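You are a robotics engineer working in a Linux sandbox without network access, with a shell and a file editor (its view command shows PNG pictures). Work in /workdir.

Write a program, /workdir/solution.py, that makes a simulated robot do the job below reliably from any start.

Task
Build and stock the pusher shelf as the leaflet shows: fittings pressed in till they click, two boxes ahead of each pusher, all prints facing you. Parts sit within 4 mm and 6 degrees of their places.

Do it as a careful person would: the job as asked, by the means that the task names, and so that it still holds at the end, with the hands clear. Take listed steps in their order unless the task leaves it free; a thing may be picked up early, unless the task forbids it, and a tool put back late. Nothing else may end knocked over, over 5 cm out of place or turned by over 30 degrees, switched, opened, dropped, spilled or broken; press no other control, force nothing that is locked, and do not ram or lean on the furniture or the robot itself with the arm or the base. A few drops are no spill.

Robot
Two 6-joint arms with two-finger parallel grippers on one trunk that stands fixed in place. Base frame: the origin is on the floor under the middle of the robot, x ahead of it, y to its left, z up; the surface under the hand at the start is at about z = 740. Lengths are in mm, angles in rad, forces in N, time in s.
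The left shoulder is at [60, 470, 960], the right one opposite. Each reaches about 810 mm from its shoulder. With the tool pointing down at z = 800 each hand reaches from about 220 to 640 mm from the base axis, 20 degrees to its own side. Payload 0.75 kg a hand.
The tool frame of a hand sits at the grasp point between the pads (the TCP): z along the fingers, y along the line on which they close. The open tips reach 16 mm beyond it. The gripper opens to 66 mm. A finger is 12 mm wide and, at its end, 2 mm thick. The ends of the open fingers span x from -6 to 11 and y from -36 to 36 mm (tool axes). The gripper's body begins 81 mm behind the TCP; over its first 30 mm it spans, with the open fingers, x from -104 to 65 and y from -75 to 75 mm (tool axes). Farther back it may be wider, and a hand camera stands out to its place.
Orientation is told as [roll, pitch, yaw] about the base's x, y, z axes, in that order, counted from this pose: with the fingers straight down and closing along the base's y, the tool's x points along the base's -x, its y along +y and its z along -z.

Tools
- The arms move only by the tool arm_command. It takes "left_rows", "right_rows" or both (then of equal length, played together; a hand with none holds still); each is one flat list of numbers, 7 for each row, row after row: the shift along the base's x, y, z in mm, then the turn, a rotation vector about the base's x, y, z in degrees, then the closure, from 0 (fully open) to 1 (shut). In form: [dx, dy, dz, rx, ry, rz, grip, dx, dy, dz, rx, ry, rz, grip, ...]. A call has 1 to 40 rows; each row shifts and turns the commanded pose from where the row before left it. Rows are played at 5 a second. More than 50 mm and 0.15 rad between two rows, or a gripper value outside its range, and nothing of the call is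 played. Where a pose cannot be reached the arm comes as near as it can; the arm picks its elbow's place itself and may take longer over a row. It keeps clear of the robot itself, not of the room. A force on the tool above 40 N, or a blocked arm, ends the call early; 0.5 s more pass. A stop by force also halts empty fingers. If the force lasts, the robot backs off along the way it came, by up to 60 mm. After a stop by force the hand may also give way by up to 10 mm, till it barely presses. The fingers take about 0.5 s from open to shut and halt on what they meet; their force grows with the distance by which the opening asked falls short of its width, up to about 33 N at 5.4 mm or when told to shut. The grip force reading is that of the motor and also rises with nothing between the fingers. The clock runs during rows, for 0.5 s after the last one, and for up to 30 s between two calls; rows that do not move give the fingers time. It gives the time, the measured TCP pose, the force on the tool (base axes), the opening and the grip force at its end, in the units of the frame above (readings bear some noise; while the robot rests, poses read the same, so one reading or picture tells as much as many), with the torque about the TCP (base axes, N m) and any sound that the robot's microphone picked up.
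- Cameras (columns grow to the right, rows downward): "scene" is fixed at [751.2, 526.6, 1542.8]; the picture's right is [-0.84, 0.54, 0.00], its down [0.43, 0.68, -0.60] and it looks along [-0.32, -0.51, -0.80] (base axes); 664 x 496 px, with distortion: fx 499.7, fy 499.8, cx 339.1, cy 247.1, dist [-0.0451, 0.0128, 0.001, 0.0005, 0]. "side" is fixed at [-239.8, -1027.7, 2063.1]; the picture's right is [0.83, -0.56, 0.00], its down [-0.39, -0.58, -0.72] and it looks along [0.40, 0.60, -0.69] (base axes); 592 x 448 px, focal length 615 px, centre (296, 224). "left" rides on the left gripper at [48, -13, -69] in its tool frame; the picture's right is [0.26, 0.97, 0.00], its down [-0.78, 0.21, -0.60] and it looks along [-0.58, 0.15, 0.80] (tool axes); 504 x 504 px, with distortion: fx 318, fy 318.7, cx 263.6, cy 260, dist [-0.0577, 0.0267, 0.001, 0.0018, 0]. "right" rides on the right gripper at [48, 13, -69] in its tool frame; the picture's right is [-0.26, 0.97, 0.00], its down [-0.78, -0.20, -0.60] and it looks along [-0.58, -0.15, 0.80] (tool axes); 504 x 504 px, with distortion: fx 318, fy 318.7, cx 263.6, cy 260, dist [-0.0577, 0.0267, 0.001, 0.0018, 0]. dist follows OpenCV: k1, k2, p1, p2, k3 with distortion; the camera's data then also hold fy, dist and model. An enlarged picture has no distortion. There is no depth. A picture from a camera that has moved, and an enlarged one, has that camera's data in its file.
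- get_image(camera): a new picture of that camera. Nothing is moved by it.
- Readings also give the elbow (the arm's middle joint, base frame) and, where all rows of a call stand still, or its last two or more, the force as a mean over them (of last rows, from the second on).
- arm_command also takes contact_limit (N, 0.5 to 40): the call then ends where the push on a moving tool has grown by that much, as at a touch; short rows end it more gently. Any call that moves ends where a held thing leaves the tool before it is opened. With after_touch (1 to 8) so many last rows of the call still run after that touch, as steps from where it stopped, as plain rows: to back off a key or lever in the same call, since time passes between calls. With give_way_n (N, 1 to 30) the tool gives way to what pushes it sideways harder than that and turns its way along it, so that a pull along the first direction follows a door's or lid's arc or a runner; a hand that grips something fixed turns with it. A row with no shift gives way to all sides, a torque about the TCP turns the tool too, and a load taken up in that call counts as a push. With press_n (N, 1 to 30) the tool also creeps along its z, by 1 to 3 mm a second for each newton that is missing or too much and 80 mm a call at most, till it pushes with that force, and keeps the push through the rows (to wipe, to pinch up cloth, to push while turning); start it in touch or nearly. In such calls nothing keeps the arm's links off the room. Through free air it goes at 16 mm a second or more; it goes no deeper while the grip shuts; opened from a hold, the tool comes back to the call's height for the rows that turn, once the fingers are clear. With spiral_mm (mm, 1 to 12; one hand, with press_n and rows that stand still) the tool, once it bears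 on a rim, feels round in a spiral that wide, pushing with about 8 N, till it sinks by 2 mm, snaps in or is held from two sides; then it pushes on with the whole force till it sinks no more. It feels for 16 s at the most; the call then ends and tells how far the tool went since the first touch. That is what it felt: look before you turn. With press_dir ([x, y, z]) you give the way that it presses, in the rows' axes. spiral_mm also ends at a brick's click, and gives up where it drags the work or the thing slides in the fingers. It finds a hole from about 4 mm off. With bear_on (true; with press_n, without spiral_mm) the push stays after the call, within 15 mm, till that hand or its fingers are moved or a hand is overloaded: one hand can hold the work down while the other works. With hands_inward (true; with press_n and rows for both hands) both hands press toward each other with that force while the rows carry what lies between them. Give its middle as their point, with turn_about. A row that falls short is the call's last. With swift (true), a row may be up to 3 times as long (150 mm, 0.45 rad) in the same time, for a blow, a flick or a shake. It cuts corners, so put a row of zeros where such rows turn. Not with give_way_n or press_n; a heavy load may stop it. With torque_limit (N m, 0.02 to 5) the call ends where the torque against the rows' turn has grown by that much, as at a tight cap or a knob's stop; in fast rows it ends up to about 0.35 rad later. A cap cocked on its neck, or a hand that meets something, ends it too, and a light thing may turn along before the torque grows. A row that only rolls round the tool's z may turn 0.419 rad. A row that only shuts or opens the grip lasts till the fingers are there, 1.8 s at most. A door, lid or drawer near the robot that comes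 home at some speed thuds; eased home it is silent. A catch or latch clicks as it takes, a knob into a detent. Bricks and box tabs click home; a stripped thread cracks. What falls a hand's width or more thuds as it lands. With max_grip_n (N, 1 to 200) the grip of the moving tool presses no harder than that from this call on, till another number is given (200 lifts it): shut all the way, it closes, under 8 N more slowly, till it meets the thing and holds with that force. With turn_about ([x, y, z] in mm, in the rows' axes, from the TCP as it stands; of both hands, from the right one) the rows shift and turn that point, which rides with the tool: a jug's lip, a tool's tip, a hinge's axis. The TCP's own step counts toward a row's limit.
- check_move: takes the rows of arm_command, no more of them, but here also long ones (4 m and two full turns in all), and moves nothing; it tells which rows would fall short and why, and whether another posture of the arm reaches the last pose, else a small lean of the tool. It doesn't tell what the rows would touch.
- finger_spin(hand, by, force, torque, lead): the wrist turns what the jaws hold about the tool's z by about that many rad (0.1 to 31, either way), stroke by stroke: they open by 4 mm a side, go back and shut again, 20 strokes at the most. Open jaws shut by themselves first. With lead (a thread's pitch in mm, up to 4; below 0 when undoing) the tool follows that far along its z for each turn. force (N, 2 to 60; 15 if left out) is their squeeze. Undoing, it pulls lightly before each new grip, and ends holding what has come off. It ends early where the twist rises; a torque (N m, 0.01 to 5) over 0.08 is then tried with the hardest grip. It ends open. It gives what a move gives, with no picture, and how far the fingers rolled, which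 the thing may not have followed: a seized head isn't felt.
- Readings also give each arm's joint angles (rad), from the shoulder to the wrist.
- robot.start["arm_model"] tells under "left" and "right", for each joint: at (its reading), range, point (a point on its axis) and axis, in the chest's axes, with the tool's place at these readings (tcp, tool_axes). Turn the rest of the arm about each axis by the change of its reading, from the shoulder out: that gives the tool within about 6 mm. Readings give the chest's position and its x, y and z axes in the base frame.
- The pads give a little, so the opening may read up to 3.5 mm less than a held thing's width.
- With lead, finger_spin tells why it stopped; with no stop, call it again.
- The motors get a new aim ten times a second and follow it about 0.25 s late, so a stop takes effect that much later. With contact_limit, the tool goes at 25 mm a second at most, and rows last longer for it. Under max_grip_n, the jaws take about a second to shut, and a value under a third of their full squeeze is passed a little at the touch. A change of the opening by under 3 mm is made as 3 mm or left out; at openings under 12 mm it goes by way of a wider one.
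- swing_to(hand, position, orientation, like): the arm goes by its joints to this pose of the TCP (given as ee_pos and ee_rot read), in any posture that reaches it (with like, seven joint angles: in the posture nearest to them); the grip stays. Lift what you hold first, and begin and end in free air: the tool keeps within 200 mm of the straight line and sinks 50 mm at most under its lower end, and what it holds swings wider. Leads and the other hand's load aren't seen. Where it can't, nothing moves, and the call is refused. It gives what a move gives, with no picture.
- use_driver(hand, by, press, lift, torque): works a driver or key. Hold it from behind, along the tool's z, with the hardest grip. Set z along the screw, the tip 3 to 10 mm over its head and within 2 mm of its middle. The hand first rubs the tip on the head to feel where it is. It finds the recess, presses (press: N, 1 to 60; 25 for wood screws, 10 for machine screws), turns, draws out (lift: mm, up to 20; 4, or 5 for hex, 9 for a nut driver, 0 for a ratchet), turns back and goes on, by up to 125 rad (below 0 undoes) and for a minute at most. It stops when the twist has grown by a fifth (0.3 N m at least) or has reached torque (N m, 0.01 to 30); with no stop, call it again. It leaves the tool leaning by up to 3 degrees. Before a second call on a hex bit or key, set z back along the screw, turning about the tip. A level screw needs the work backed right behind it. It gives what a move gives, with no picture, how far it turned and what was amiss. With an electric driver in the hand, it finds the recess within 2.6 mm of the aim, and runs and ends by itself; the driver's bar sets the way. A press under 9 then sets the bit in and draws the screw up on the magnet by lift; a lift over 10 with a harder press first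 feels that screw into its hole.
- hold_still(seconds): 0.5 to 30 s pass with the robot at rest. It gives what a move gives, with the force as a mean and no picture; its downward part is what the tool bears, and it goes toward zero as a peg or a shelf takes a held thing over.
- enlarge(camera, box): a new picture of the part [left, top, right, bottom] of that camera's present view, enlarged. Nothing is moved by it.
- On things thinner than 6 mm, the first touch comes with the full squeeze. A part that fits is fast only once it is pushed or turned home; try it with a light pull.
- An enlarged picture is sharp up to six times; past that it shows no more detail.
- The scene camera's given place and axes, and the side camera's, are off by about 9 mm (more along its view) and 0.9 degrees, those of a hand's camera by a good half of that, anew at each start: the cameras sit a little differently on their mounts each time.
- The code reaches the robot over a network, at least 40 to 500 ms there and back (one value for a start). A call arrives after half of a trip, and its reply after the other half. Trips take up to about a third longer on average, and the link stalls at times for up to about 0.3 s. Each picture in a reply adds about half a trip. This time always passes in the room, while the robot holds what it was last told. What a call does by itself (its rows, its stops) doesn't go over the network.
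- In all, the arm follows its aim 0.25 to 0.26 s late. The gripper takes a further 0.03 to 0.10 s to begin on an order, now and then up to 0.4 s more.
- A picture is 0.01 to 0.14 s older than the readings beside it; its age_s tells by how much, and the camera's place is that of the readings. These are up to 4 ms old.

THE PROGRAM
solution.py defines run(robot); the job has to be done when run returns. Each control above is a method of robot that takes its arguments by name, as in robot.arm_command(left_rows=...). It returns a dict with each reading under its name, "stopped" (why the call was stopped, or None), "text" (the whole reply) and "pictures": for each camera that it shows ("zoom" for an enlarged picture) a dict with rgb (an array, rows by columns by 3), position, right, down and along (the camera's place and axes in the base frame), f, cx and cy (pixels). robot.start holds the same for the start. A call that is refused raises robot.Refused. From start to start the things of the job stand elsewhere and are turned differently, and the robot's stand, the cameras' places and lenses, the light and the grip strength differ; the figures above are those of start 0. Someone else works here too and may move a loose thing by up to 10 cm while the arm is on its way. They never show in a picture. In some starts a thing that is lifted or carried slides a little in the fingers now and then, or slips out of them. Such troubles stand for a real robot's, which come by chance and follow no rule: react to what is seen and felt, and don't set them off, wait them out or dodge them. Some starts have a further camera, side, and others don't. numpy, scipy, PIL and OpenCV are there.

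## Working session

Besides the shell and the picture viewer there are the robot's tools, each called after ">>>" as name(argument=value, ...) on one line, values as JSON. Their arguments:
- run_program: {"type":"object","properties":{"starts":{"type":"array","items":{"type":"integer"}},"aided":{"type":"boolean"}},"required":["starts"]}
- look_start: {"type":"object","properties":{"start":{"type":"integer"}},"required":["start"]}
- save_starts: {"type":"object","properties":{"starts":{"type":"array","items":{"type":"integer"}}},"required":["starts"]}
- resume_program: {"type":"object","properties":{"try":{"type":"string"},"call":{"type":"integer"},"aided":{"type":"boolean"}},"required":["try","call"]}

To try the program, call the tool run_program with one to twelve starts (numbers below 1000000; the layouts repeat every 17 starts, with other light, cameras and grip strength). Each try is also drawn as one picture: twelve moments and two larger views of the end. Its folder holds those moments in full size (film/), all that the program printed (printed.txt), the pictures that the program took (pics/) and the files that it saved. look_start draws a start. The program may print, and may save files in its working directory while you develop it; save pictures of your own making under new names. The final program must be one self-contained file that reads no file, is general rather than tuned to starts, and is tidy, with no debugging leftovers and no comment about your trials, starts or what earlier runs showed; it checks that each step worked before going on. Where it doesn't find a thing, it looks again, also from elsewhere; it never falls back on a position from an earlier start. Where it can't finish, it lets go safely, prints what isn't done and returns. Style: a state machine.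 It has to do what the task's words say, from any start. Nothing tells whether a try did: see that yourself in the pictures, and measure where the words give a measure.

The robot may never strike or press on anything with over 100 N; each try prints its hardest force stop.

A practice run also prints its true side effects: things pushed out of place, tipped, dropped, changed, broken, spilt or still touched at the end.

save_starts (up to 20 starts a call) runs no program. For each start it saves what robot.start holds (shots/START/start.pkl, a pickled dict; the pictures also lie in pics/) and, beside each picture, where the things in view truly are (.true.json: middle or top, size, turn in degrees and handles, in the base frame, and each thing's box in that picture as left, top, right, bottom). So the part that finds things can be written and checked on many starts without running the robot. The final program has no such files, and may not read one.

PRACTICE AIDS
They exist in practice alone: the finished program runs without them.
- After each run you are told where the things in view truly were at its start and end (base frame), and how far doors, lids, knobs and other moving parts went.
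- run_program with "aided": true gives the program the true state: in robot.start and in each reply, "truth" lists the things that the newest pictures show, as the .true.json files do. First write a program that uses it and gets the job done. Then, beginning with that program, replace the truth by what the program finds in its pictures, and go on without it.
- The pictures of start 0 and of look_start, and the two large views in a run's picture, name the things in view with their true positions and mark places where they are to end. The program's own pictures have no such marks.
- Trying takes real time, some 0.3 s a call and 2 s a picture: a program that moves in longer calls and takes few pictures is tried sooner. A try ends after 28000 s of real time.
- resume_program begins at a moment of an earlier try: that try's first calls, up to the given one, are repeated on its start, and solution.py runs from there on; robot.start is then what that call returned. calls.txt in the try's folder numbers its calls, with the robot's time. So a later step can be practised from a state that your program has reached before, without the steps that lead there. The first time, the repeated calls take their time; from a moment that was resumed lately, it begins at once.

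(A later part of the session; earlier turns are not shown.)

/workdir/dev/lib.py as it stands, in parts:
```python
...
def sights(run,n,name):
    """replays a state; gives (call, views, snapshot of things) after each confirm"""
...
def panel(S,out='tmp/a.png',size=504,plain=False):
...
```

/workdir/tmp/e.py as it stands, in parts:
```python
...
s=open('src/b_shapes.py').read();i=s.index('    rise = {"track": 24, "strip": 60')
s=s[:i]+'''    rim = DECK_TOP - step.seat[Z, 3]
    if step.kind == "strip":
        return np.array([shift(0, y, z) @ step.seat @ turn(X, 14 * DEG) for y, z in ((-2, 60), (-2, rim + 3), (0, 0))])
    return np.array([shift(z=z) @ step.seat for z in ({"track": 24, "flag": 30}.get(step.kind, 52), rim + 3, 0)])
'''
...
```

```bash
cd /workdir; cat src/e_plan.py
```

```text
# ---------------------------------------------------------------------------------------------- planning

BUILDER, HELPER = "right", "left"
OTHER = {"left": "right", "right": "left"}
HOME = {side: solve_joints(side, shift(330, 400 * SIGN[side], 1040) @ TOOL_DOWN) for side in SIGN}
FACING_ROBOT = -90 * DEG
UNFIT = -1000.0

Leg = namedtuple("Leg", "side grip target")
Plan = namedtuple("Plan", "score thing step legs")


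def levelled(tools):
    """Tool poses rolled about the fingertips until these are nearly at one height, and kept above the table."""
    roll = np.arctan(tools[..., Z, Y] / np.minimum(tools[..., Z, Z], -1e-6))
    tips = tools @ shift(*TIP) @ turn(X, np.clip(roll, -3.5 * DEG, 3.5 * DEG) - roll)
    lowest = tips[..., Z, 3] - 4.8 * abs(tips[..., Z, X]) - 25 * abs(tips[..., Z, Y])
    return shift(z=np.maximum(TABLE - 1 - lowest, 0)) @ tips @ shift(*-TIP)


def one_grip(family, index):
    return family._replace(pose=family.pose[index], merit=family.merit[index])


class World:
    """Where everything is, and what the arms can do among it."""

    def __init__(self, arms):
        self.arms = arms
        self.deck = self.stand = None
        self.things = []
        self.bounds = np.array([[200.0, -520.0], [850.0, 580.0]])
        self.random = np.random.default_rng(0)

    @property
    def holders(self):
        return {arm.load.thing: arm for arm in self.arms.values() if arm.load}

    @property
    def built(self):
        return [thing for thing in self.things if thing.base and thing.base is self.deck]

    @property
    def loose(self):
        """The parts that are still to be built in and that no hand holds."""
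        wanted = {step.kind for step in STEPS}
        return [thing for thing in self.things if thing.kind in wanted and thing not in (*self.built, *self.holders)]

    @property
    def aboard(self):
        """The parts that are on the deck, in their seats or not."""
        return self.built + [thing for thing in self.loose if not thing.base and thing.hull.gap(self.deck.hull, 5) < 5
                             and thing.hull.corners()[..., Z].min() > TABLE + 3]

    def local_pose(self, thing):
        """A thing's pose in the frame of what carries it: a tool, a base or the table."""
        return self.holders[thing].load.pose if thing in self.holders else thing.seat if thing.base else thing.pose

    def likely_pose(self, thing):
        """The same before a new look: fingers and slots hold a thing straight, whatever the last look told."""
        if thing in self.holders:
            return squared(self.holders[thing].load.pose, self.holders[thing].load.grip)
        return IN_STAND[thing.kind] if thing.base and thing.base is self.stand else self.local_pose(thing)

    def set_local_poses(self, poses):
        """Sets such poses, and moves held and seated things along with what carries them."""
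        for thing, pose in poses.items():
            thing.pose = pose
        for thing, arm in self.holders.items():
            arm.load = arm.load._replace(pose=poses.get(thing, arm.load.pose))
            thing.pose = arm.tool @ arm.load.pose
        for thing in self.things:
            if thing.base:
                thing.put_on(thing.base, poses.get(thing, thing.seat))

    def on_deck(self, thing):
        return invert(self.deck.pose) @ thing.pose

    def expect_in_stand(self, kinds):
        for kind in kinds:
            self.things.append(Thing(kind, None))
            self.things[-1].put_on(self.stand, IN_STAND[kind])

    def has_room_for(self, thing):
        """Whether a thing could be where it seems to be: not inside another one, nor behind the leaflet's foot."""
        boards = [other for other in self.things if other.kind == "leaflet"]
        places = [apply(invert(board.pose), thing.middle) for board in boards]
        return (thing.hull.gap(join([other.hull for other in self.things if other not in boards]), 5) > -3
                and not any(abs(x) < 210 and y > -5 for x, y, _ in places))

    def obstacles(self, *left_out):
        """The things, what may stand beyond them to either side, and the plate that the arms stand on."""
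        (_, right), (_, left) = self.bounds
        beyond = blocks(BLACK, (200, 1000, right - 400, right - 45, TABLE, TABLE + 90),
                        (200, 1000, left + 45, left + 400, TABLE, TABLE + 40))
        return join([thing.hull for thing in self.things if thing not in (*left_out, *self.holders)]) + beyond + ROBOT_PLATE

    # -- single poses and ways between them

    def rate(self, side, ways, opening, obstacles, touched=None):
        """How good each way (a row of tool poses) is: the room around the hand, in the joints, and little lean."""
        joints = solve_joints(side, ways)
        room = joint_room(joints).min(1)
        scores = np.full(len(ways), UNFIT)
        fit_ones = np.flatnonzero((room > 0) & (ways[:, :, Z, Z].max(1) < -0.6))
        body = arm_blocks(side, joints[fit_ones], opening)
        gap = body.gap(obstacles, 8).min(1, initial=8)
        clear = (gap > 0.5) & (HAND.at(ways[fit_ones]).gap(TABLE_TOP + self.deck.hull, 6).min(1, initial=6) > 5)
        if touched:
            clear &= body.gap(touched, 2).min(1, initial=2) > 1
        lean = np.arccos(-ways[fit_ones, -1, Z, Z].clip(-1, 1))
        scores[fit_ones] = np.where(clear, 4 * np.sqrt(abs(gap)) + 20 * np.minimum(room[fit_ones], 0.3) - 7 * lean, UNFIT)
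        return scores

    def route(self, arm, goal):
        """Joint angles that lead the arm clear of everything to its goal, or None."""
        side, start = arm.side, arm.joints
        obstacles = self.obstacles() + TABLE_TOP + self.arms[OTHER[side]].blocks().grown(20)
        ends = np.array([start, goal])
        tools, end_gaps = tool_pose(side, ends), arm.blocks(ends).gap(obstacles, 25)

        def is_clear(first, last, care):
            joints = np.linspace(first, last, int(abs(last - first).max() / 0.03) + 2)
            away = norm(apply(tool_pose(side, joints), TIP)[:, None] - apply(tools, TIP))
            needed = np.minimum(18 * care, (end_gaps - 3 + 0.25 * care * away).min(1))
            return (arm.blocks(joints).gap(obstacles, 20) >= needed).all()

        def exits(end, tool, care):
            options = solve_joints(side, np.array([raised(side, tool @ shift(z=-back), height) for back, height
                                                   in ((0, 40), (0, 90), (0, 150), (80, 0), (80, 70))]))
            return [end] + [joints for joints in options if joint_room(joints) > -0.1 and is_clear(end, joints, care)]

        for care in (1, 0.45):
            pairs = list(itertools.product(*(exits(end, tool, care) for end, tool in zip(ends, tools))))
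            ways = [[start, first, *via, last, goal] for first, last in pairs
                    for via in ([], [HOME[side]], [(HOME[side] + (first + last) / 2) / 2])]
            for way in sorted(ways, key=lambda way: norm(np.diff(way, axis=0) * [3, 3, 3, 1, 1, 0.5]).sum()):
                if all(is_clear(first, last, care) for first, last in zip(way[1:-2], way[2:-1])):
                    return [last for first, last in zip(way, way[1:]) if abs(last - first).max() > 1e-4] or [goal]
        return None

    def viewpoint(self, arm, target, azimuth, elevation, distance, roll=0.0, points=None, also=NOTHING):
        """Joint angles from which the hand's camera sees the target about as asked, and sees these points."""
        tried = np.array(list(itertools.product((0, -15, 15, -30, 30, -50, 50), (0, -10, 10, -20, 20), (0, -50, 50, 110), (0, -35, 35))))
        azimuths, elevations, distances, rolls = (tried + (azimuth, elevation, distance, roll)).T
        cameras = (shift(*target) @ turn(Z, azimuths * DEG) @ turn(Y, elevations * DEG) @ shift(x=-distances)
                   @ turn(X, rolls * DEG) @ turn(Y, -18 * DEG) @ make_pose([[0, 0, 1], [1, 0, 0], [0, 1, 0]], (0, 0, 0)))
        joints = solve_joints(arm.side, cameras @ invert(arm.mount))
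        costs = norm(tried * [1, 1.3, 0.25, 0.6])
        obstacles = self.obstacles() + TABLE_TOP + also.grown(15)
        best, least = None, np.inf
        for k in (k for k in np.argsort(costs) if joint_room(joints[k]) > 0.08):
            if costs[k] >= least:
                break
            if arm.blocks(joints[k]).gap(obstacles, 31) > 30:
                hidden = 0
                if points is not None:
                    rays = points - cameras[k, :3, 3]
                    scene = join([thing.parts for thing in self.things]) + also
                    hidden = (scene.trace(cameras[k, :3, 3], unit(rays))[0] < norm(rays) - 3).mean()
                if costs[k] + 120 * hidden < least:
                    best, least = joints[k], costs[k] + 120 * hidden
        return best

    def touch(self, side, thing, point, slide=(0, 0, 0)):
        """The best grip, with its merit, for the shut fingertips to press on a point of a thing and slide it."""
        place = apply(thing.pose, point)
        toward = np.arctan2(*(place - SHOULDER[side])[1::-1])
        way, lean, spin = np.array(list(itertools.product((0, -30, 30), range(0, 51, 5), range(0, 360, 20)))).T * DEG
        tips = turn(Z, toward + way) @ turn(Y, -lean) @ turn(Z, spin) @ TOOL_DOWN
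        tools = shift(*place) @ tips @ shift(4.8 * np.clip(tips[:, Z, X] / 0.1, -1, 1)) @ shift(*-TIP)
        under = thing.shape.hull.at(shift(z=-4) @ thing.pose)
        scores = self.rate(side, np.stack([shift(z=30) @ tools, tools], 1), 0, self.obstacles(thing, self.deck), under)
        scores += np.minimum(self.rate(side, shift(*slide) @ tools[:, None], 0, self.obstacles(thing, self.deck)), 0)
        thinnest = thing.shape.hull.halves[-1, :2].argmin()
        across = abs(tools[:, :3, Y] @ thing.pose[:3, thinnest])
        if thing.kind == "track":
            scores += 8 * across
        elif thing.shape.hull.halves[-1, thinnest] < 3 and thing.pose[Z, Z] > 0.9:
            scores += UNFIT * (across > 0.45)
        scores -= 8 * lean + 0.5 * abs(solve_joints(side, tools)[:, 5] - self.arms[side].joints[5])
        return Grip(invert(thing.pose) @ tools[scores.argmax()], 0, 0, scores.max())

    # -- grips

    def pick_scores(self, side, thing, pose, wanted=None):
        """For each family of grips, how well each (wanted) one takes the thing at this pose."""
        scores, obstacles = [], self.obstacles(thing)
        for k, family in enumerate(GRIPS[thing.kind]):
            tools = pose @ family.pose
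            chosen = (abs(tools[:, Z, Y]) < 0.2) & (tools[:, Z, Z] < -0.6) & (True if wanted is None else wanted[k] > UNFIT / 2)
            ways = shift(z=np.array([50, 22, 0])) @ levelled(tools[chosen])[:, None]
            scores.append(np.full(len(tools), UNFIT))
            scores[k][chosen] = family.merit[chosen] + self.rate(side, ways, family.opening, obstacles, thing.shape.hull.at(pose))
        return scores

    def seat_scores(self, thing, step, flip):
        """The same for bringing the thing to its seat."""
        poses = self.deck.pose @ way_in(step) @ turn(Z, flip)
        yielding = [other for other in self.built if (step.kind, other.kind) == ("fence", "track")
                    or step.kind == "strip" or step.kind in BOX_LOOKS and abs(other.seat - step.seat)[X, 3] < 5]
        obstacles = self.obstacles(thing, self.deck, *yielding)
        scores = [np.full(len(family.pose), UNFIT) for family in GRIPS[thing.kind]]
        for k, family in enumerate(GRIPS[thing.kind][:2 if thing.kind == "track" else 1]):
            scores[k] = family.merit + self.rate(BUILDER, poses @ family.pose[:, None], family.width + 7, obstacles)
        return scores

    @staticmethod
    def best_grip(thing, *score_lists):
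        sums = [sum(scores) for scores in zip(*score_lists)]
        k = int(np.argmax([scores.max() for scores in sums]))
        return sums[k].max(), one_grip(GRIPS[thing.kind][k], sums[k].argmax())

    @staticmethod
    def good_grips(thing, scores, count):
        ranked = sorted(((score, k, i) for k, family in enumerate(scores) for i, score in enumerate(family)
                         if score > UNFIT / 2), reverse=True)
        return [(score, one_grip(GRIPS[thing.kind][k], i)) for score, k, i in ranked[:count]]

    # -- whole transfers

    def spots(self, thing, up, obstacles, sides):
        """Free places within these arms' reach where the thing could lie with a given side up, the best first."""
        places = self.random.uniform(*self.bounds, (12000, 2))
        reaches = np.array([norm(places - SHOULDER[side][:2]) for side in sides])
        yaws = self.random.integers(0, 4, len(places)) * np.pi / 2 + self.random.choice([0, 0, 0, -0.3, 0.3, 0.75], len(places))
        poses = on_table(*places.T, yaws) @ max(thing.shape.rests, key=lambda rest: rest[Z, :3] @ up)
        corners = np.array([apply(poses, corner)[:, :2] for corner in thing.shape.hull.corners().reshape(-1, 3)])
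        inside = ((corners >= self.bounds[0]) & (corners <= self.bounds[1])).all((0, 2)) & (reaches.max(0) < 700)
        gaps = thing.shape.hull.at(poses[inside]).gap(obstacles, 30)
        costs = np.maximum(reaches, 540).sum(0)[inside] + 0.1 * norm(places[inside] - thing.pose[:2, 3]) - 3 * gaps
        return poses[inside][[k for k in np.argsort(costs)[:1500] if gaps[k] > 11]]

    def plan_by_table(self, thing, seats=None, keep_out=NOTHING):
        """Puts the thing down where the builder can take it for its seat; without seats, just out of the way."""
        best = Plan(UNFIT, thing, None, [])
        for side in SIGN:
            picks = self.pick_scores(side, thing, thing.pose)
            if max(map(np.max, picks)) < UNFIT / 2:
                continue
            tested = 0
            for pose in self.spots(thing, thing.pose[Z, :3], self.obstacles(thing) + keep_out, (side, BUILDER if seats else side))[:400]:
                score, grip = self.best_grip(thing, picks, self.pick_scores(side, thing, pose, picks))
                if seats and score > best.score:
                    score = min(score, max(self.best_grip(thing, seat, self.pick_scores(BUILDER, thing, pose, seat))[0] for seat in seats))
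                if score > best.score:
                    best = Plan(score, thing, None, [Leg(side, grip, pose)])
                tested += best.score > UNFIT / 2
                if tested > 50:
                    break
        return best

    def plan_put_down(self, arm):
        """Gets rid of what an arm holds: back into the stand, or onto a free place."""
        thing, grip, _ = arm.load
        obstacles = self.obstacles(thing)
        slots = [self.stand.pose @ IN_STAND[thing.kind]] if thing.kind in IN_STAND else []
        for poses in (slots, self.spots(thing, -grip.pose[:3, Z], obstacles, [arm.side])):
            tools = np.array(poses).reshape(-1, 1, 4, 4) @ grip.pose
            scores = self.rate(arm.side, shift(z=np.array([50, 22, 0])) @ tools, grip.opening, obstacles)
            if scores.max(initial=UNFIT) > UNFIT / 2:
                return Plan(scores.max(), thing, None, [Leg(arm.side, grip, poses[scores.argmax()])])
        raise Trouble(f"there is no place to put the {thing.kind} down")

    def plan_drag(self, thing):
        """Draws a flat thing with a fingertip to where a hand can take it."""
        best = Plan(UNFIT, thing, None, [])
        middle = thing.shape.hull.poses[-1, :3, 3] + thing.shape.hull.halves[-1] * np.round(thing.pose[Z, :3])
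        for side, bearing, length in itertools.product(SIGN, np.arange(0, 360, 20) * DEG, (50, 90, 130, 170, 220, 280)):
            slide = length * np.array([np.cos(bearing), np.sin(bearing), 0])
            poses = between(thing.pose, shift(*slide) @ thing.pose, 8)
            gaps = thing.shape.hull.at(poses).gap(self.obstacles(thing), 25)
            score = max(map(np.max, self.pick_scores(side, thing, poses[-1]))) + 0.3 * gaps[2:].min() - length / 40
            if score > best.score and gaps.min() > min(8, gaps[0] - 1):
                grip = self.touch(side, thing, middle, slide)
                if grip.merit > UNFIT / 2:
                    best = Plan(score, thing, None, [Leg(side, grip, poses)])
        return best

    def meeting(self, thing, grips):
        """The best pose in the air for the thing to pass between hands with these grips, and its score."""
        left, right = (grips[side].pose[:3, Z] for side in ("left", "right"))
        down, across = unit(left + right), unit(right - left)
        upright = make_pose([np.cross(across, -down), across, -down], (0, 0, 0))
        middle = np.mean([apply(grip.pose, TIP) for grip in grips.values()], 0)
        x, y, yaw, pitch, roll = np.array(list(itertools.product(
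            (380, 470), (-40, 40), (-0.7, -0.35, 0, 0.35, 0.7), (0, -0.35, -0.7), (-0.4, 0, 0.4)))).T
        poses = shift(x, y, TABLE + 190) @ turn(Z, yaw) @ turn(Y, pitch) @ turn(X, roll) @ upright @ shift(*-middle)
        joints = {side: solve_joints(side, (poses @ grip.pose)[:, None] @ shift(z=np.array([0, -70]))) for side, grip in grips.items()}
        room = np.minimum(*(joint_room(way).min(1) for way in joints.values()))
        for k in (k for k in np.argsort(-room)[:6] if room[k] > 0.05):
            bodies = [arm_blocks(side, joints[side][k, 0], grips[side].opening) for side in SIGN]
            if (bodies[0].gap(bodies[1], 8) > 7
                    and (bodies[0] + bodies[1] + thing.shape.hull.at(poses[k])).gap(self.obstacles(thing), 26) > 25):
                return 20 * min(room[k], 0.3), poses[k]
        return UNFIT, None

    def handovers(self, thing, giver, held, taken):
        """Ways to pass the thing from one of the held grips to one of the taken ones: score, both grips, pose."""
        pairs = []
        for (first, give), (second, take) in itertools.product(held, taken):
            if -0.5 < give.pose[:3, Z] @ take.pose[:3, Z] < 0.62 and norm(apply(give.pose, TIP) - apply(take.pose, TIP)) > 25:
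                pairs.append((first + second, give, take))
        found = []
        for score, give, take in sorted(pairs, key=lambda pair: -pair[0])[:400]:
            hands = [(fingers(grip.opening) + HAND).at(grip.pose) for grip in (give, take)]
            gap = hands[0].gap(hands[1], 25)
            if gap > 10:
                room, pose = self.meeting(thing, {giver: give, OTHER[giver]: take})
                if pose is not None:
                    found.append((score + room + 0.3 * gap - 13.5, give, take, pose))
                if len(found) > 12:
                    break
        return found

    def plan_by_hand(self, thing, step, picks, seat, flip):
        """Passes the thing from the helper to the builder; if need be from the builder to the helper first."""
        target = step.seat @ turn(Z, flip)
        finals = self.good_grips(thing, seat, 40)
        plans = [Plan(score, thing, step, [Leg(HELPER, give, pose), Leg(BUILDER, take, target)]) for score, give, take, pose
                 in self.handovers(thing, HELPER, self.good_grips(thing, picks[HELPER], 80), finals)]
        if not plans and max(map(np.max, picks[BUILDER])) > UNFIT / 2:
            every = self.good_grips(thing, [family.merit + self.random.uniform(8, 14, len(family.merit))
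                                            for family in GRIPS[thing.kind]], 400)
            for score, middle, take, second in self.handovers(thing, HELPER, every, finals[:10]):
                plans += [Plan(min(score, other) - 5, thing, step,
                               [Leg(BUILDER, give, first), Leg(HELPER, middle, second), Leg(BUILDER, take, target)])
                          for other, give, _, first in self.handovers(thing, BUILDER, self.good_grips(thing, picks[BUILDER], 40), [(12, middle)])]
        return max(plans, key=lambda plan: plan.score, default=Plan(UNFIT, thing, step, []))

    def plan_part(self, steps, things, direct_only=False):
        """The best plan to bring one of the things toward the seat of one of the steps."""
        flips = (0, np.pi) if things[0].kind in REVERSIBLE else (0,)
        seats = [(step, flip, self.seat_scores(things[0], step, flip)) for step in steps for flip in flips]
        seats = [entry for entry in seats if max(map(np.max, entry[2])) > UNFIT / 2]
        picks = {thing: {side: self.pick_scores(side, thing, thing.pose) for side in SIGN} for thing in things}
        plans = [Plan(UNFIT, None, None, [])]
        for thing, (step, flip, seat) in itertools.product(things, seats):
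            score, grip = self.best_grip(thing, picks[thing][BUILDER], seat)
            plans.append(Plan(score, thing, step, [Leg(BUILDER, grip, step.seat @ turn(Z, flip))]))
        for thing in sorted(things, key=lambda thing: -max(map(np.max, picks[thing][HELPER] + picks[thing][BUILDER]))):
            if direct_only or not seats or max(plan.score for plan in plans) > 14:
                break
            first = [entry for entry in seats if entry[0] is seats[0][0]]
            if thing.pose[Z, Z] > 0.9 and thing.kind not in IN_STAND:
                plan = self.plan_by_table(thing, [seat for _, _, seat in first])
                plans.append(plan._replace(score=plan.score - 4 - 10 * thing.moves))
            if max(plan.score for plan in plans) < 14:
                for step, flip, seat in first:
                    plan = self.plan_by_hand(thing, step, picks[thing], seat, flip)
                    plans.append(plan._replace(score=plan.score - 8))
        if seats and not direct_only and max(plan.score for plan in plans) < UNFIT / 2:
            plans += [self.plan_drag(thing) for thing in things if thing.hull.corners()[..., Z].max() < TABLE + 20]
        best = max(plans, key=lambda plan: plan.score)
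        return best if best.score > UNFIT / 2 else None

    # -- the deck's place

    @staticmethod
    def stretch(deck_poses):
        """How far the builder has to reach for the far side of the deck."""
        return norm(apply(deck_poses, (DIVIDER_X[0], -10, 0))[..., :2] - SHOULDER[BUILDER][:2])

    @property
    def deck_is_placed(self):
        """Whether it faces the robot within reach; once the building is under way, more is let pass."""
        stretch, askew, gap = (680, 12 * DEG, -5) if len(self.built) > 3 else (655, 4 * DEG, 8)
        return (self.stretch(self.deck.pose) < stretch and abs(wrap(yaw_of(self.deck.pose) - FACING_ROBOT)) < askew
                and self.deck.hull.gap(self.stand.hull, 20) > gap)

    def deck_way(self):
        """Poses that slide and turn the deck to a place within reach; for each, the things in its way."""
        (x, y), yaw = self.deck.pose[:2, 3], yaw_of(self.deck.pose)
        angle = wrap(FACING_ROBOT - yaw)
        hull = self.deck.shape.hull
        fixed = join([thing.hull for thing in self.things if thing.kind in ("stand", "leaflet")])
        loose = [thing for thing in self.loose if not thing.base]
        grid = np.array(list(itertools.product(np.arange(380, 660, 12.0), np.arange(-240, 140, 15.0))))
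        goals = on_table(*grid.T, FACING_ROBOT)
        ends = grid[(self.stretch(goals) < 642) & (hull.at(goals).gap(fixed, 25) > 22)]
        pivots = np.array([[x, y]])
        if abs(angle) > 12 * DEG:
            turning = hull.at(on_table(grid[:, :1], grid[:, 1:], yaw + np.linspace(0, angle, 9))).gap(fixed, 30).min(1)
            pivots = np.concatenate([pivots, grid[turning > min(12, turning.max() - 2)]])

        def way(pivot, end):
            marks = np.array([(x, y, yaw), (*pivot, yaw), (*pivot, yaw + angle), (*end, yaw + angle)])
            marks = marks[[0, 3]] if len(pivots) == 1 else marks
            return on_table(*np.concatenate([marks[:1]] + [np.linspace(a, b, int(norm((b - a) * [1, 1, 145]) / 12) + 2)[1:]
                                                            for a, b in zip(marks, marks[1:])]).T)

        def length(pivot, end):
            return norm(pivot - (x, y)) + norm(end - pivot) + 0.8 * max(self.stretch(on_table(*end, FACING_ROBOT)), 600)

        options = [(pivot, end) for pivot in pivots for end in sorted(ends, key=lambda end: length(pivot, end))[:60 // len(pivots) + 2]]
        best, least = None, np.inf
        for pivot, end in sorted(options, key=lambda option: length(*option))[:300]:
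            poses = way(pivot, end)
            swept = hull.at(poses)
            gaps = swept.gap(fixed, 8)
            if length(pivot, end) < least and gaps.min() >= min(7, gaps[0] - 1):
                gaps = np.array([swept.gap(thing.hull, 14) for thing in loose])
                blocked = gaps < np.minimum(13, gaps[:, :1] - 1)
                cost = length(pivot, end) + sum((50 if thing.kind == "track" else 110) * row.any() for thing, row in zip(loose, blocked))
                if cost < least:
                    best, least = (poses, [[loose[i] for i in np.flatnonzero(column)] for column in blocked.T]), cost
        if best is None:
            raise Trouble("there is no room to bring the deck within reach")
        return best

    def plan_stroke(self, poses):
        """The hand and grip that take the deck farthest along these poses, and the poses that they manage."""
        riders = join([thing.shape.hull.at(thing.seat) for thing in self.built])
        obstacles, plans = self.obstacles(self.deck, *self.built), []
        for side, family in itertools.product(SIGN, GRIPS["deck"]):
            usable = np.flatnonzero((fingers(family.opening) + HAND).at(family.pose).gap(riders, 3) > 2)
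            ways = poses @ family.pose[usable, None]
            counts = np.cumprod(joint_room(solve_joints(side, ways)) > 0.05, 1).sum(1)
            marks = np.linspace(0, np.maximum(counts - 1, 0), 7, axis=1).astype(int)
            ways, ends = ways[np.arange(len(ways))[:, None], marks], poses[marks[:, -1]]
            levers, travel = apply(ways[:, 0], TIP)[:, :2] - poses[0, :2, 3], unit(ends[:, :2, 3] - poses[0, :2, 3])
            askew = (abs(levers[:, X] * travel[:, Y] - levers[:, Y] * travel[:, X])
                     + 2 * norm(levers) * np.minimum(abs(wrap(yaw_of(ends) - yaw_of(poses[0]))), 0.4))
            scores = 0.5 * self.rate(side, np.concatenate([shift(z=40) @ ways[:, :1], ways], 1), family.opening, obstacles)
            scores += 14 * counts / len(poses) + family.merit[usable] - askew / 8 + UNFIT * (counts < min(4, len(poses)))
            scores += self.random.normal(0, 0.3 * min(self.deck.moves, 5), len(scores))
            plans += [Plan(scores[k], self.deck, None, [Leg(side, one_grip(family, usable[k]), poses[:counts[k]])])
                      for k in np.flatnonzero(scores > UNFIT / 4)]
        return max(plans, key=lambda plan: plan.score, default=None)

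    def plan_clearing(self, things, keep_out):
        """Takes one of the things out of a zone, or else takes away a box that fills its only place."""
        boxes = [thing for thing in self.loose if thing.kind in BOX_LOOKS]
        for thing in things:
            plan = self.plan_by_table(thing, keep_out=keep_out)
            if plan.score > UNFIT / 2:
                return plan
        for thing, box in itertools.product(things, boxes):
            if box is not thing and box.moves < 2:
                without = copy.copy(self)
                without.things = [other for other in self.things if other is not box]
                wish = without.plan_by_table(thing, keep_out=keep_out)
                if wish.score > UNFIT / 2:
                    places = [thing.shape.hull.at(pose).grown(15) for pose in (thing.pose, wish.legs[0].target)]
                    plan = self.plan_by_table(box, keep_out=keep_out + join(places))
                    if plan.score > UNFIT / 2:
                        return plan
        return None

    def plan_deck(self, track_steps):
        """What to do next to get the deck to its place: slide it, or clear its way."""
        poses, blockers = self.deck_way()
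        free = next((k for k, things in enumerate(blockers) if things), len(poses))
        if free == len(poses):
            return self.plan_stroke(poses)
        in_the_way = list(dict.fromkeys(thing for things in blockers for thing in things))
        tracks = [thing for thing in in_the_way if thing.kind == "track"]
        squared = abs(wrap(yaw_of(poses[0]) - FACING_ROBOT)) < 6 * DEG
        seating = self.plan_part(track_steps, tracks, direct_only=True) if tracks and squared else None
        if seating and seating.score > 25:
            return seating
        swept = join([self.deck.shape.hull.at(pose).grown(4) for pose in (*poses[::2], poses[-1])])
        return self.plan_clearing(in_the_way, swept) or free > 4 and self.plan_stroke(poses[:free - 1]) or seating
```

```bash
cd /workdir; export OMP_NUM_THREADS=1 OPENBLAS_NUM_THREADS=1; python3 dev/raw.py 048_start51 620 637; python3 dev/brief.py 048_start51 838 875 1;  python3 - <<'E'
exec(open('/workdir/dev/lib.py').read())
S=sights('048_start51',612,'stock')
print([s[0] for s in S]);panel(S[1:4:2],size=400,plain=True)
E
cat src/b_shapes.py
```

```text
620 r 2 [ 1.   0.5  0.  -0.  -0.5 -0.1] g1.00 pos [408.5 -19.2 885.2] F [ 3.5  5.7 -1. ] w 26.3   
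621 get_image right
622 enlarge left
623 r 3 [-0.8  2.4 -9.8 -0.1  1.8 -0.3] g1.00 pos [408.1 -17.3 888.6] F [-6.  -5.2  0.1] w 26.3   
624 get_image right
625 enlarge left
626 r 6 [ -5.4   0.9 -25.3  -0.5   0.2   1.1] g1.00 pos [408.9 -16.9 874.5] F [ 0.4  0.6 10.7] w 26.3   
627 r 4 [ 3.6  3.4 39.4  2.  -1.6 -0.6] g1.00 pos [407.7 -17.8 885.3] F [-0.8 -0.3 -3.3] w 26.3   
628 get_image right
629 enlarge left
630 r 8 [ -3.   -3.1 -39.2  -1.5   1.4   0.8] g1.00 pos [409.5 -14.7 874.5] F [-0.4 -0.8  6.6] w 26.3   
631 r 4 [ 4.5  5.4 39.5  2.1 -1.7 -0.7] g1.00 pos [409.4 -14.4 884.9] F [-0.6  0.  -3.8] w 26.3   
632 r 2 [-2.4 -5.3 -4.1 -1.1  0.4  0.1] g1.00 pos [409.3 -16.4 887.4] F [ 3.7  5.5 -0.6] w 26.3   
633 r 2 [-1.3 -0.2  0.6 -0.1  0.3  0.6] g1.00 pos [408.8 -16.6 887.4] F [ 4.   5.4 -1.9] w 26.3   
634 get_image right
635 enlarge left
636 r 7 [ -1.6  -0.3 -35.8  -1.4   1.   -0.1] g1.00 pos [409.1 -15.3 874.7] F [-1.9 -4.2  5.8] w 26.3   
637 r 4 [ 4.3  4.4 39.4  2.4 -1.9 -0.4] g1.00 pos [408.4 -16.5 884.8] F [ 0.3  0.2 -3. ] w 26.3   

 838:insert
 842:stock h1 S[0.4 -30.8 43.4 0.1 0.5 -0.8] h2 S[-1.8 5.7 48 1 1 0.5] h5 S[1.8 3.3 44.8 -1.8 -0.9 -1.4] h3 S[-2.3 7.3 44.7 1.8 1.3 1.2] h1
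 872:check S[0.7 0.2 -0.4 -0.1 0.1 0.9]
[875 t=1456] reach teal None score 23 [(left, 28, 0)]
ended the first teal box does not go down
[615, 622, 625, 629, 635]


# ------------------------------------------------------------------------------------------------ blocks

class Blocks:
    """Rectangular blocks: the poses of their middles, their half sizes and their looks."""

    def __init__(self, poses, halves, looks):
        self.poses, self.halves, self.looks = poses, halves, looks

    def __add__(self, other):
        return Blocks(np.concatenate([self.poses, other.poses], -3), np.concatenate([self.halves, other.halves]),
                      np.concatenate([self.looks, other.looks]))

    def __getitem__(self, chosen):
        return Blocks(self.poses[..., chosen, :, :], self.halves[chosen], self.looks[chosen])

    def at(self, pose):
        return Blocks(pose[..., None, :, :] @ self.poses, self.halves, self.looks)

    def grown(self, margin):
        return Blocks(self.poses, self.halves + margin, self.looks)

    def corners(self):
        signs = np.array(list(itertools.product((-1, 1), repeat=3)))
        return apply(self.poses[:, None], signs * self.halves[:, None])

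    def gap(self, others, limit):
        """For each pose in the stack, the least distance to the other blocks (at most the limit)."""
        stack = self.poses.shape[:-3]
        mine = self.poses.reshape((int(np.prod(stack)),) + self.poses.shape[-3:])
        reach, span = (abs(poses[..., :3, :3]) @ halves[..., None] for poses, halves in
                       ((mine, self.halves), (others.poses, others.halves)))
        near = True
        for axis in (X, Y, Z):
            near = near & (abs(mine[..., axis, 3:] - others.poses[:, axis, 3]) < reach[..., axis, :] + span[:, axis, 0] + limit)
        case, i, j = np.nonzero(near)
        relative = invert(mine[case, i]) @ others.poses[j]
        axes = np.swapaxes(relative[:, :3, :3], 1, 2)
        crossed = np.cross(np.eye(3)[:, None], axes[:, None]).reshape(-1, 9, 3)
        tests = np.concatenate([np.broadcast_to(np.eye(3), axes.shape), axes, unit(crossed)], 1)
        apart = (abs(tests @ relative[:, :3, 3:]) - abs(tests) @ self.halves[i, :, None]
                 - abs(tests @ relative[:, :3, :3]) @ others.halves[j, :, None])[..., 0]
        gaps = np.full(len(mine), float(limit))
        np.minimum.at(gaps, case, np.where(norm(tests) > 0.5, apart, -np.inf).max(1))
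        return gaps.reshape(stack)

    def trace(self, eye, rays):
        """For each ray from the eye, the distance to the first opaque block and the colour seen."""
        rotations = self.poses[:, :3, :3]
        origins = ((eye - self.poses[:, :3, 3])[:, None] @ rotations)
        slopes = 1 / (rays @ rotations + 1e-12)
        middle, half = -origins * slopes, self.halves[:, None] * abs(slopes)
        entries = middle - half
        depths = entries.max(-1)
        depths[(depths > (middle + half).min(-1)) | (depths < 0)] = 1e5
        opacity = self.looks[:, 3:]
        block, ray = np.where(opacity == 1, depths, 2e5).argmin(0), np.arange(len(rays))
        face = entries[block, ray].argmax(-1)
        normals = -rotations[block, :, face] * np.sign(slopes[block, ray, face])[:, None]
        colours = self.looks[block, :3] * (0.68 + normals @ [0.02, 0.01, 0.32])[:, None]
        for clear in np.flatnonzero(opacity < 1):
            colours += (depths[clear] < depths[block, ray])[:, None] * opacity[clear] * (self.looks[clear, :3] - colours)
        return depths[block, ray], colours


def blocks(look, *extents):
    """Blocks of one look (red, green and blue beside the table's grey, and opacity) from x, y and z ranges."""
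    ranges = np.array(extents, float).reshape(-1, 3, 2)
    return Blocks(make_pose(np.eye(3), ranges.mean(-1)), np.diff(ranges)[..., 0] / 2, np.tile(look, (len(ranges), 1)))


def join(parts):
    return sum(parts, NOTHING)


BLACK, GREY, WHITE = (0.31, 0.29, 0.27, 1), (1.1, 1.08, 1.08, 1), (1.4, 1.38, 1.36, 1)
CLEAR, CREAM, WOOD, YELLOW = (0.62, 0.74, 0.73, 0.3), (1.27, 1.2, 1.12, 1), (1.32, 1.07, 0.77, 1), (1.5, 1.3, 0.3, 1)
BOX_LOOKS = {"teal": (0.5, 1.03, 1.01, 1), "purple": (0.9, 0.63, 1.11, 1), "orange": (1.5, 0.92, 0.5, 1)}
NOTHING = blocks(BLACK)
TABLE_TOP = blocks((0.93, 0.93, 0.93, 1), (0, 2000, -2000, 2000, TABLE - 100, TABLE))
ROBOT_PLATE = blocks(BLACK, (-200, 190, -800, 800, TABLE, 840))


# ------------------------------------------------------------------------------------------------- robot

FINGER = join([blocks(BLACK, (-1.4 - 0.36 * end, 8.2 + 0.28 * end, *sorted((0, side * (2 + 0.36 * start))),
                              -end / np.cos(slant), -start / np.cos(slant))).at(shift(y=1 - side, z=TIP[Z]) @ turn(X, slant))
               for start, end in ((0, 10), (10, 26), (26, 48)) for side, slant in ((1, 4 * DEG), (-1, 25 * DEG))])
FINGER += blocks(BLACK, (-23, 30, 4, 25, -80, -32))
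HAND = blocks(BLACK, (-24, 34, -75, 75, -112, -79), (42, 74, -40, 40, -100, -55), (-108, -20, -32, 32, -150, -95),
              (-36, 50, -48, 48, -215, -100))
LIMBS = (blocks(BLACK, (-35, 80, -35, 35, 0, 335)), blocks(BLACK, (-32, 32, -40, 40, -35, 320)))


def fingers(opening):
    """Both fingers in the tool frame."""
    finger = FINGER.at(shift(y=max(opening, 0) / 2))
    return finger + finger.at(np.diag([1.0, -1.0, 1.0, 1.0]))


def arm_blocks(side, joints, opening):
    upper, fore, _, tool = link_poses(side, joints)
    return (fingers(opening) + HAND).at(tool) + LIMBS[0].at(upper) + LIMBS[1].at(fore)


# ------------------------------------------------------------------------------------------------ things

TRACK_X, DIVIDER_X = (-70.2, -14.1, 42.0), (-98.2, -42.1, 14.0, 70.0)
DECK_TOP, POCKET_FLOOR, POCKET_Y = 16.0, 11.0, 8.1


def deck_blocks():
    edges = sorted([x + side * 15.65 for x in TRACK_X for side in (-1, 1)]
                   + [x + side * 7.55 for x in DIVIDER_X for side in (-1, 1)] + [-114, 114])
    ribs = [(left, right, -62.8, 79, 11, 16) for left, right in zip(edges[::2], edges[1::2])]
    return blocks(BLACK, *ribs, (-114, 114, -88.5, 88.5, 0, 5), (-114, 114, -66.9, 88.5, 5, 11),
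                  (-114, 114, 79, 88.5, 11, 16), (-114, 114, -66.9, -62.8, 11, 16),
                  (-105, 77, -78.8, -71.5, 5, 16), (-114, 114, -88.5, -82.6, 5, 16), (-114, -105, -82.6, -66.9, 5, 16),
                  (77, 90.5, -82.6, -66.9, 5, 16), (105.5, 114, -82.6, -66.9, 5, 16),
                  (90.5, 105.5, -82.6, -79.8, 5, 16), (90.5, 105.5, -69.2, -66.9, 5, 16))


class Shape:
    """What a kind of thing looks like, what room it takes and how it can lie on the table."""

    def __init__(self, parts, hue, tips=(), hull=None, slides=None):
        self.parts, self.hue, self.hull = parts, hue, hull or parts
        self.rests = [self.grounded(tip) for tip in (np.eye(4), *tips)]
        axes, signs = np.eye(3), np.array(list(itertools.product((-1, 1), repeat=2)))
        self.length = axes[parts.halves[0].argmax()]
        self.slides = np.array([(0, 0, 0), *(slides or (-13 * self.length, 13 * self.length))])
        across = np.array([a * axes[(k + 1) % 3] + b * axes[(k + 2) % 3] for k in range(3) for a, b in signs])
        along = np.repeat(axes, 4, 0)
        self.ends = [apply(parts.poses[:, None], (across + side * along) * parts.halves[:, None]).reshape(-1, 3)
                     for side in (-1, 1)]

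    def grounded(self, tip):
        """The shape tipped, with its middle over the origin and its lowest point on the table."""
        corners = self.hull.at(tip).corners().reshape(-1, 3)
        middle = (corners.min(0) + corners.max(0)) / 2 * (not np.allclose(tip, np.eye(4)))
        return shift(-middle[X], -middle[Y], -corners[:, Z].min()) @ tip

    def pieces(self, length):
        """The edges of the blocks, cut into pieces of about this length."""
        start, end = self.ends
        counts = np.round(norm(end - start) / length + 0.1).astype(int)
        edge = np.repeat(np.arange(len(counts)), counts)
        index = np.arange(len(edge)) - (np.cumsum(counts) - counts)[edge]
        step = (end - start)[edge] / counts[edge, None]
        return start[edge] + index[:, None] * step, start[edge] + (index[:, None] + 1) * step


def tipped(axis, *angles):
    return [turn(axis, angle * DEG) for angle in angles]


STRIP = blocks(WHITE, (-90, 90, -1.5, 1.5, 0, 36))
SHAPES = {
    "deck": Shape(deck_blocks(), "dark", hull=blocks(BLACK, (-114, 114, -88.5, 88.5, 0, DECK_TOP)),
                  slides=[(x, 0, 0) for x in (-56, -28, -14, 14, 28, 56)] + [(0, -13, 0), (0, 13, 0)]),
    "slab": Shape(blocks(BLACK, (-114, 114, -88.5, 88.5, 0, DECK_TOP)), "dark"),
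    "leaflet": Shape(blocks(WHITE, (-210, 210, 0, 2, 0, 305)).at(turn(X, -32 * DEG)), "pale"),
    "stand": Shape(blocks(WOOD, (-130, 130, -35, 35, 0, 15)), "wood"),
    "track": Shape(blocks(GREY, (-15, 15, -70, 70, 0, 9), (-15, 15, 62, 70, 9, 21))
                   + blocks(WHITE, (-13, 13, -67, -63.5, 9, 61.5), (-13, 13, -63.5, -43.5, 9, 13.5),
                            (-6, 6, -58, -48, 13.5, 26))
                   + blocks(CREAM, (-4, 4, -43.5, 62, 9, 9.4)), "pale", tipped(Y, 90, -90)),
    "divider": Shape(blocks(WHITE, (-7, 7, -70, 70, 0, 5)) + blocks(CLEAR, (-1.2, 1.2, -70, 70, 5, 44)), "pale",
                     tipped(Y, 98.4)),
    "fence": Shape(blocks(CLEAR, (-90, 90, -2, 2, 0, 55)), "pale", tipped(X, 90)),
    "strip": Shape(STRIP + join([blocks(look, (x - 26.2, x + 26.2, -1.52, -1.48, 22.7, 34))
                                 for x, look in zip((-56.1, 0, 56.1), BOX_LOOKS.values())]), "pale", tipped(X, 90, -90), hull=STRIP),
    "flag": Shape(blocks(GREY, (-7, 7, -5, 5, 0, 26)) + blocks(YELLOW, (-19.5, 19.5, -1, 1, 26, 86)), "yellow",
                  tipped(X, 93.5, -93.5)),
    **{hue: Shape(blocks(look, (-24, 24, -14, 14, 0, 82)), hue, tipped(X, 90, -90) + tipped(Y, 90, -90))
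       for hue, look in BOX_LOOKS.items()},
}


class Thing:
    """A thing on the table, in a hand, or in a seat on a base: the stand or the deck."""

    def __init__(self, kind, pose):
        self.kind, self.shape, self.pose = kind, SHAPES[kind], pose
        self.base = self.seat = None
        self.moves = 0

    def put_on(self, base, seat):
        """From now on the thing goes along with the deck or the stand."""
        self.base, self.seat, self.pose = base, seat, base.pose @ seat

    @property
    def parts(self):
        return self.shape.parts.at(self.pose)

    @property
    def hull(self):
        return self.shape.hull.at(self.pose)

    @property
    def middle(self):
        return self.hull.corners().mean((0, 1))

    def outline(self, view, scene):
        """The pieces of its edges that the view shows, and the step in colour to expect across each."""
        eye = view.pose[:3, 3]
        distance = norm(self.middle - eye)
        start, end = self.shape.pieces(np.clip(12 * distance / view.focal[0], 3, 14))
        first, last = apply(self.pose, start) - eye, apply(self.pose, end) - eye
        middle = (first + last) / 2
        shown = view.shows(first + eye) & view.shows(last + eye) & (norm(np.cross(unit(first), unit(last))) * view.focal[0] > 2)
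        if not shown.any():
            return start[shown], end[shown], start[shown]
        aside, middle = 0.35 * unit(np.cross(last, first))[shown], middle[shown]
        offsets = scene.poses[:, :3, 3] - eye
        in_the_way = norm(np.cross(offsets[:, None], unit(middle))).min(1) < norm(scene.halves) + 1
        depths, colours = scene[in_the_way].trace(eye, unit(np.concatenate([middle - aside, middle + aside])))
        depths, colours = depths.reshape(2, -1), colours.reshape(2, -1, 3)
        step = (colours[1] - colours[0]) / colours.mean((0, 2))[:, None]
        seen = (depths.min(0) > norm(middle) - 2.5) & ((norm(step) > 0.005) | (abs(depths[1] - depths[0]) > 3))
        return start[shown][seen], end[shown][seen], step[seen]


# -------------------------------------------------------------------------------------------------- grips

Grip = namedtuple("Grip", "pose width opening merit")
DOWN = (0, 0, -1)


def pinches(across, width, tips, toward=DOWN, play=16, merit=0.0, flush=False):
    """Grips that close along an axis of a thing, with the fingertips at these places, at several leans.

    In a flush grip it is the lower corner of the tips that keeps its depth as the tool leans.
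    """
    poses, merits = [], []
    for (*tip, worth), lean, flip in itertools.product(tips, np.arange(-45, 46, 7.5) * DEG, (1, -1)):
        closing = flip * np.eye(3)[across]
        place = np.array(tip) - flush * 4.8 * abs(np.sin(lean)) * np.array(toward)
        poses.append(make_pose(np.column_stack([np.cross(closing, toward), closing, toward]), place)
                     @ turn(Y, lean) @ shift(*-TIP))
        merits.append(merit + worth - flush * 4 * abs(lean))
    return Grip(np.array(poses), width, min(width + play, FULL_OPENING), np.array(merits))


def from_both_faces(across, width, face, depth, tips, **options):
    """Flush grips for a thing that lies on either of two opposite faces."""
    return [pinches(across, width, [np.array(tip) + side * depth * np.eye(4)[face] for tip in tips],
                    tuple(side * np.eye(3)[face]), flush=True, **options) for side in (1, -1)]


def along_x(z, *places):
    return [(x, 0, z, -abs(x) / 14) for x in places]


def along_y(z, *places):
    return [(0, y, z, -abs(y) / 14) for y in places]


GRIPS = {
    "deck": [pinches(across, width, [(x, y, 11.8, -np.hypot(x, y) / 12) for x in xs for y in ys], play=11, flush=True)
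             for across, width, xs, ys in ((X, 41, TRACK_X, (-40, -20, 0, 25, 50)), (X, 36.5, [95.8], (-20, 5, 30)),
                                           (X, 8.2, [-109.9], (-20, 5, 30)), (Y, 25.7, TRACK_X, [-75.6]), (Y, 9.5, TRACK_X, [83.8]))],
    "track": [pinches(X, 30, along_y(5.2, -15, 0, 15, 30), flush=True), pinches(Y, 3.5, [(0, -65.2, 47, 0)], merit=-8),
              *from_both_faces(Y, 3.5, X, 0, [(0, -65.2, 40, -8)])],
    "divider": [pinches(X, 2.4, along_y(30, -50, -25, -12, 0, 12, 25, 50)),
                *from_both_faces(Z, 44, X, 7.5, along_y(22, -50, -35, 0, 35, 50))],
    "fence": [pinches(Y, 4, along_x(41, -80, -56, 0, 56, 80)),
              *from_both_faces(Z, 55, Y, 2.5, along_x(27.5, -65, -40, 0, 40, 65))],
    "strip": [pinches(Y, 3, along_x(27, -75, -50, -25, 0, 25, 50, 75), play=13),
              *from_both_faces(Z, 36, Y, 2, along_x(18, -65, -40, 0, 40, 65))],
    "flag": [pinches(Y, 10, [(0, 0, 15, 0)], flush=True), pinches(Y, 2, [(0, 0, 70, 0)], merit=-4),
             *from_both_faces(X, 14, Y, 3, [(0, 0, 8, 0)])],
    **dict.fromkeys(BOX_LOOKS, [pinches(Y, 28, [(0, 0, 65, 0)], flush=True), pinches(X, 48, [(0, 0, 60, 0)], merit=-2),
                                *from_both_faces(X, 48, Y, 2, [(0, 0, z, -2) for z in (18, 41, 64)]),
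                                *from_both_faces(Y, 28, X, -4, [(0, 0, z, -2) for z in (18, 41, 64)])]),
}


# -------------------------------------------------------------------------------------------- the leaflet

Step = namedtuple("Step", "stage name kind seat")
LANES = ("left", "middle", "right")
STEPS = [
    *(Step(1, f"{lane} track", "track", shift(x, POCKET_Y, POCKET_FLOOR)) for lane, x in zip(LANES, TRACK_X)),
    *(Step(2, f"divider {n}", "divider", shift(x, POCKET_Y, POCKET_FLOOR)) for n, x in enumerate(DIVIDER_X, 1)),
    Step(3, "fence", "fence", shift(-14, -69.2, 5)),
    *(Step(4 + 2 * lane + row, f"{('first', 'second')[row]} {hue} box", hue, shift(TRACK_X[lane], -53.2, 20.2))
      for lane, hue in enumerate(BOX_LOOKS) for row in (0, 1)),
    Step(10, "price strip", "strip", shift(-14, -80.7, 5.5)),
    Step(11, "flag", "flag", shift(98, -74.5, 6.5)),
]
IN_STAND = {"fence": shift(-30, 20, 4), "strip": shift(-30, -20, 6), "flag": shift(112, 0, 4)}
REVERSIBLE, CLICKING = ("divider",), ("track", "divider", "fence", "flag")


def way_in(step):
    """The part's poses on the deck, from where it waits to where it is let go.

    The strip leans forward, so that the rear finger clears the fence and the boxes.
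    """
    if step.kind in BOX_LOOKS:
        second = step.name.startswith("second")
        return np.array([shift(step.seat[X, 3], y, z) for y, z in
                         ((-92 if second else -84, 66), (-48, 66), (-49, 39 if second else 21))])
    rim = DECK_TOP - step.seat[Z, 3]
    if step.kind == "strip":
        return np.array([shift(0, y, z) @ step.seat @ turn(X, 14 * DEG) for y, z in ((-2, 60), (-2, rim + 3), (0, 0))])
    return np.array([shift(z=z) @ step.seat for z in ({"track": 24, "flag": 30}.get(step.kind, 52), rim + 3, 0)])
```

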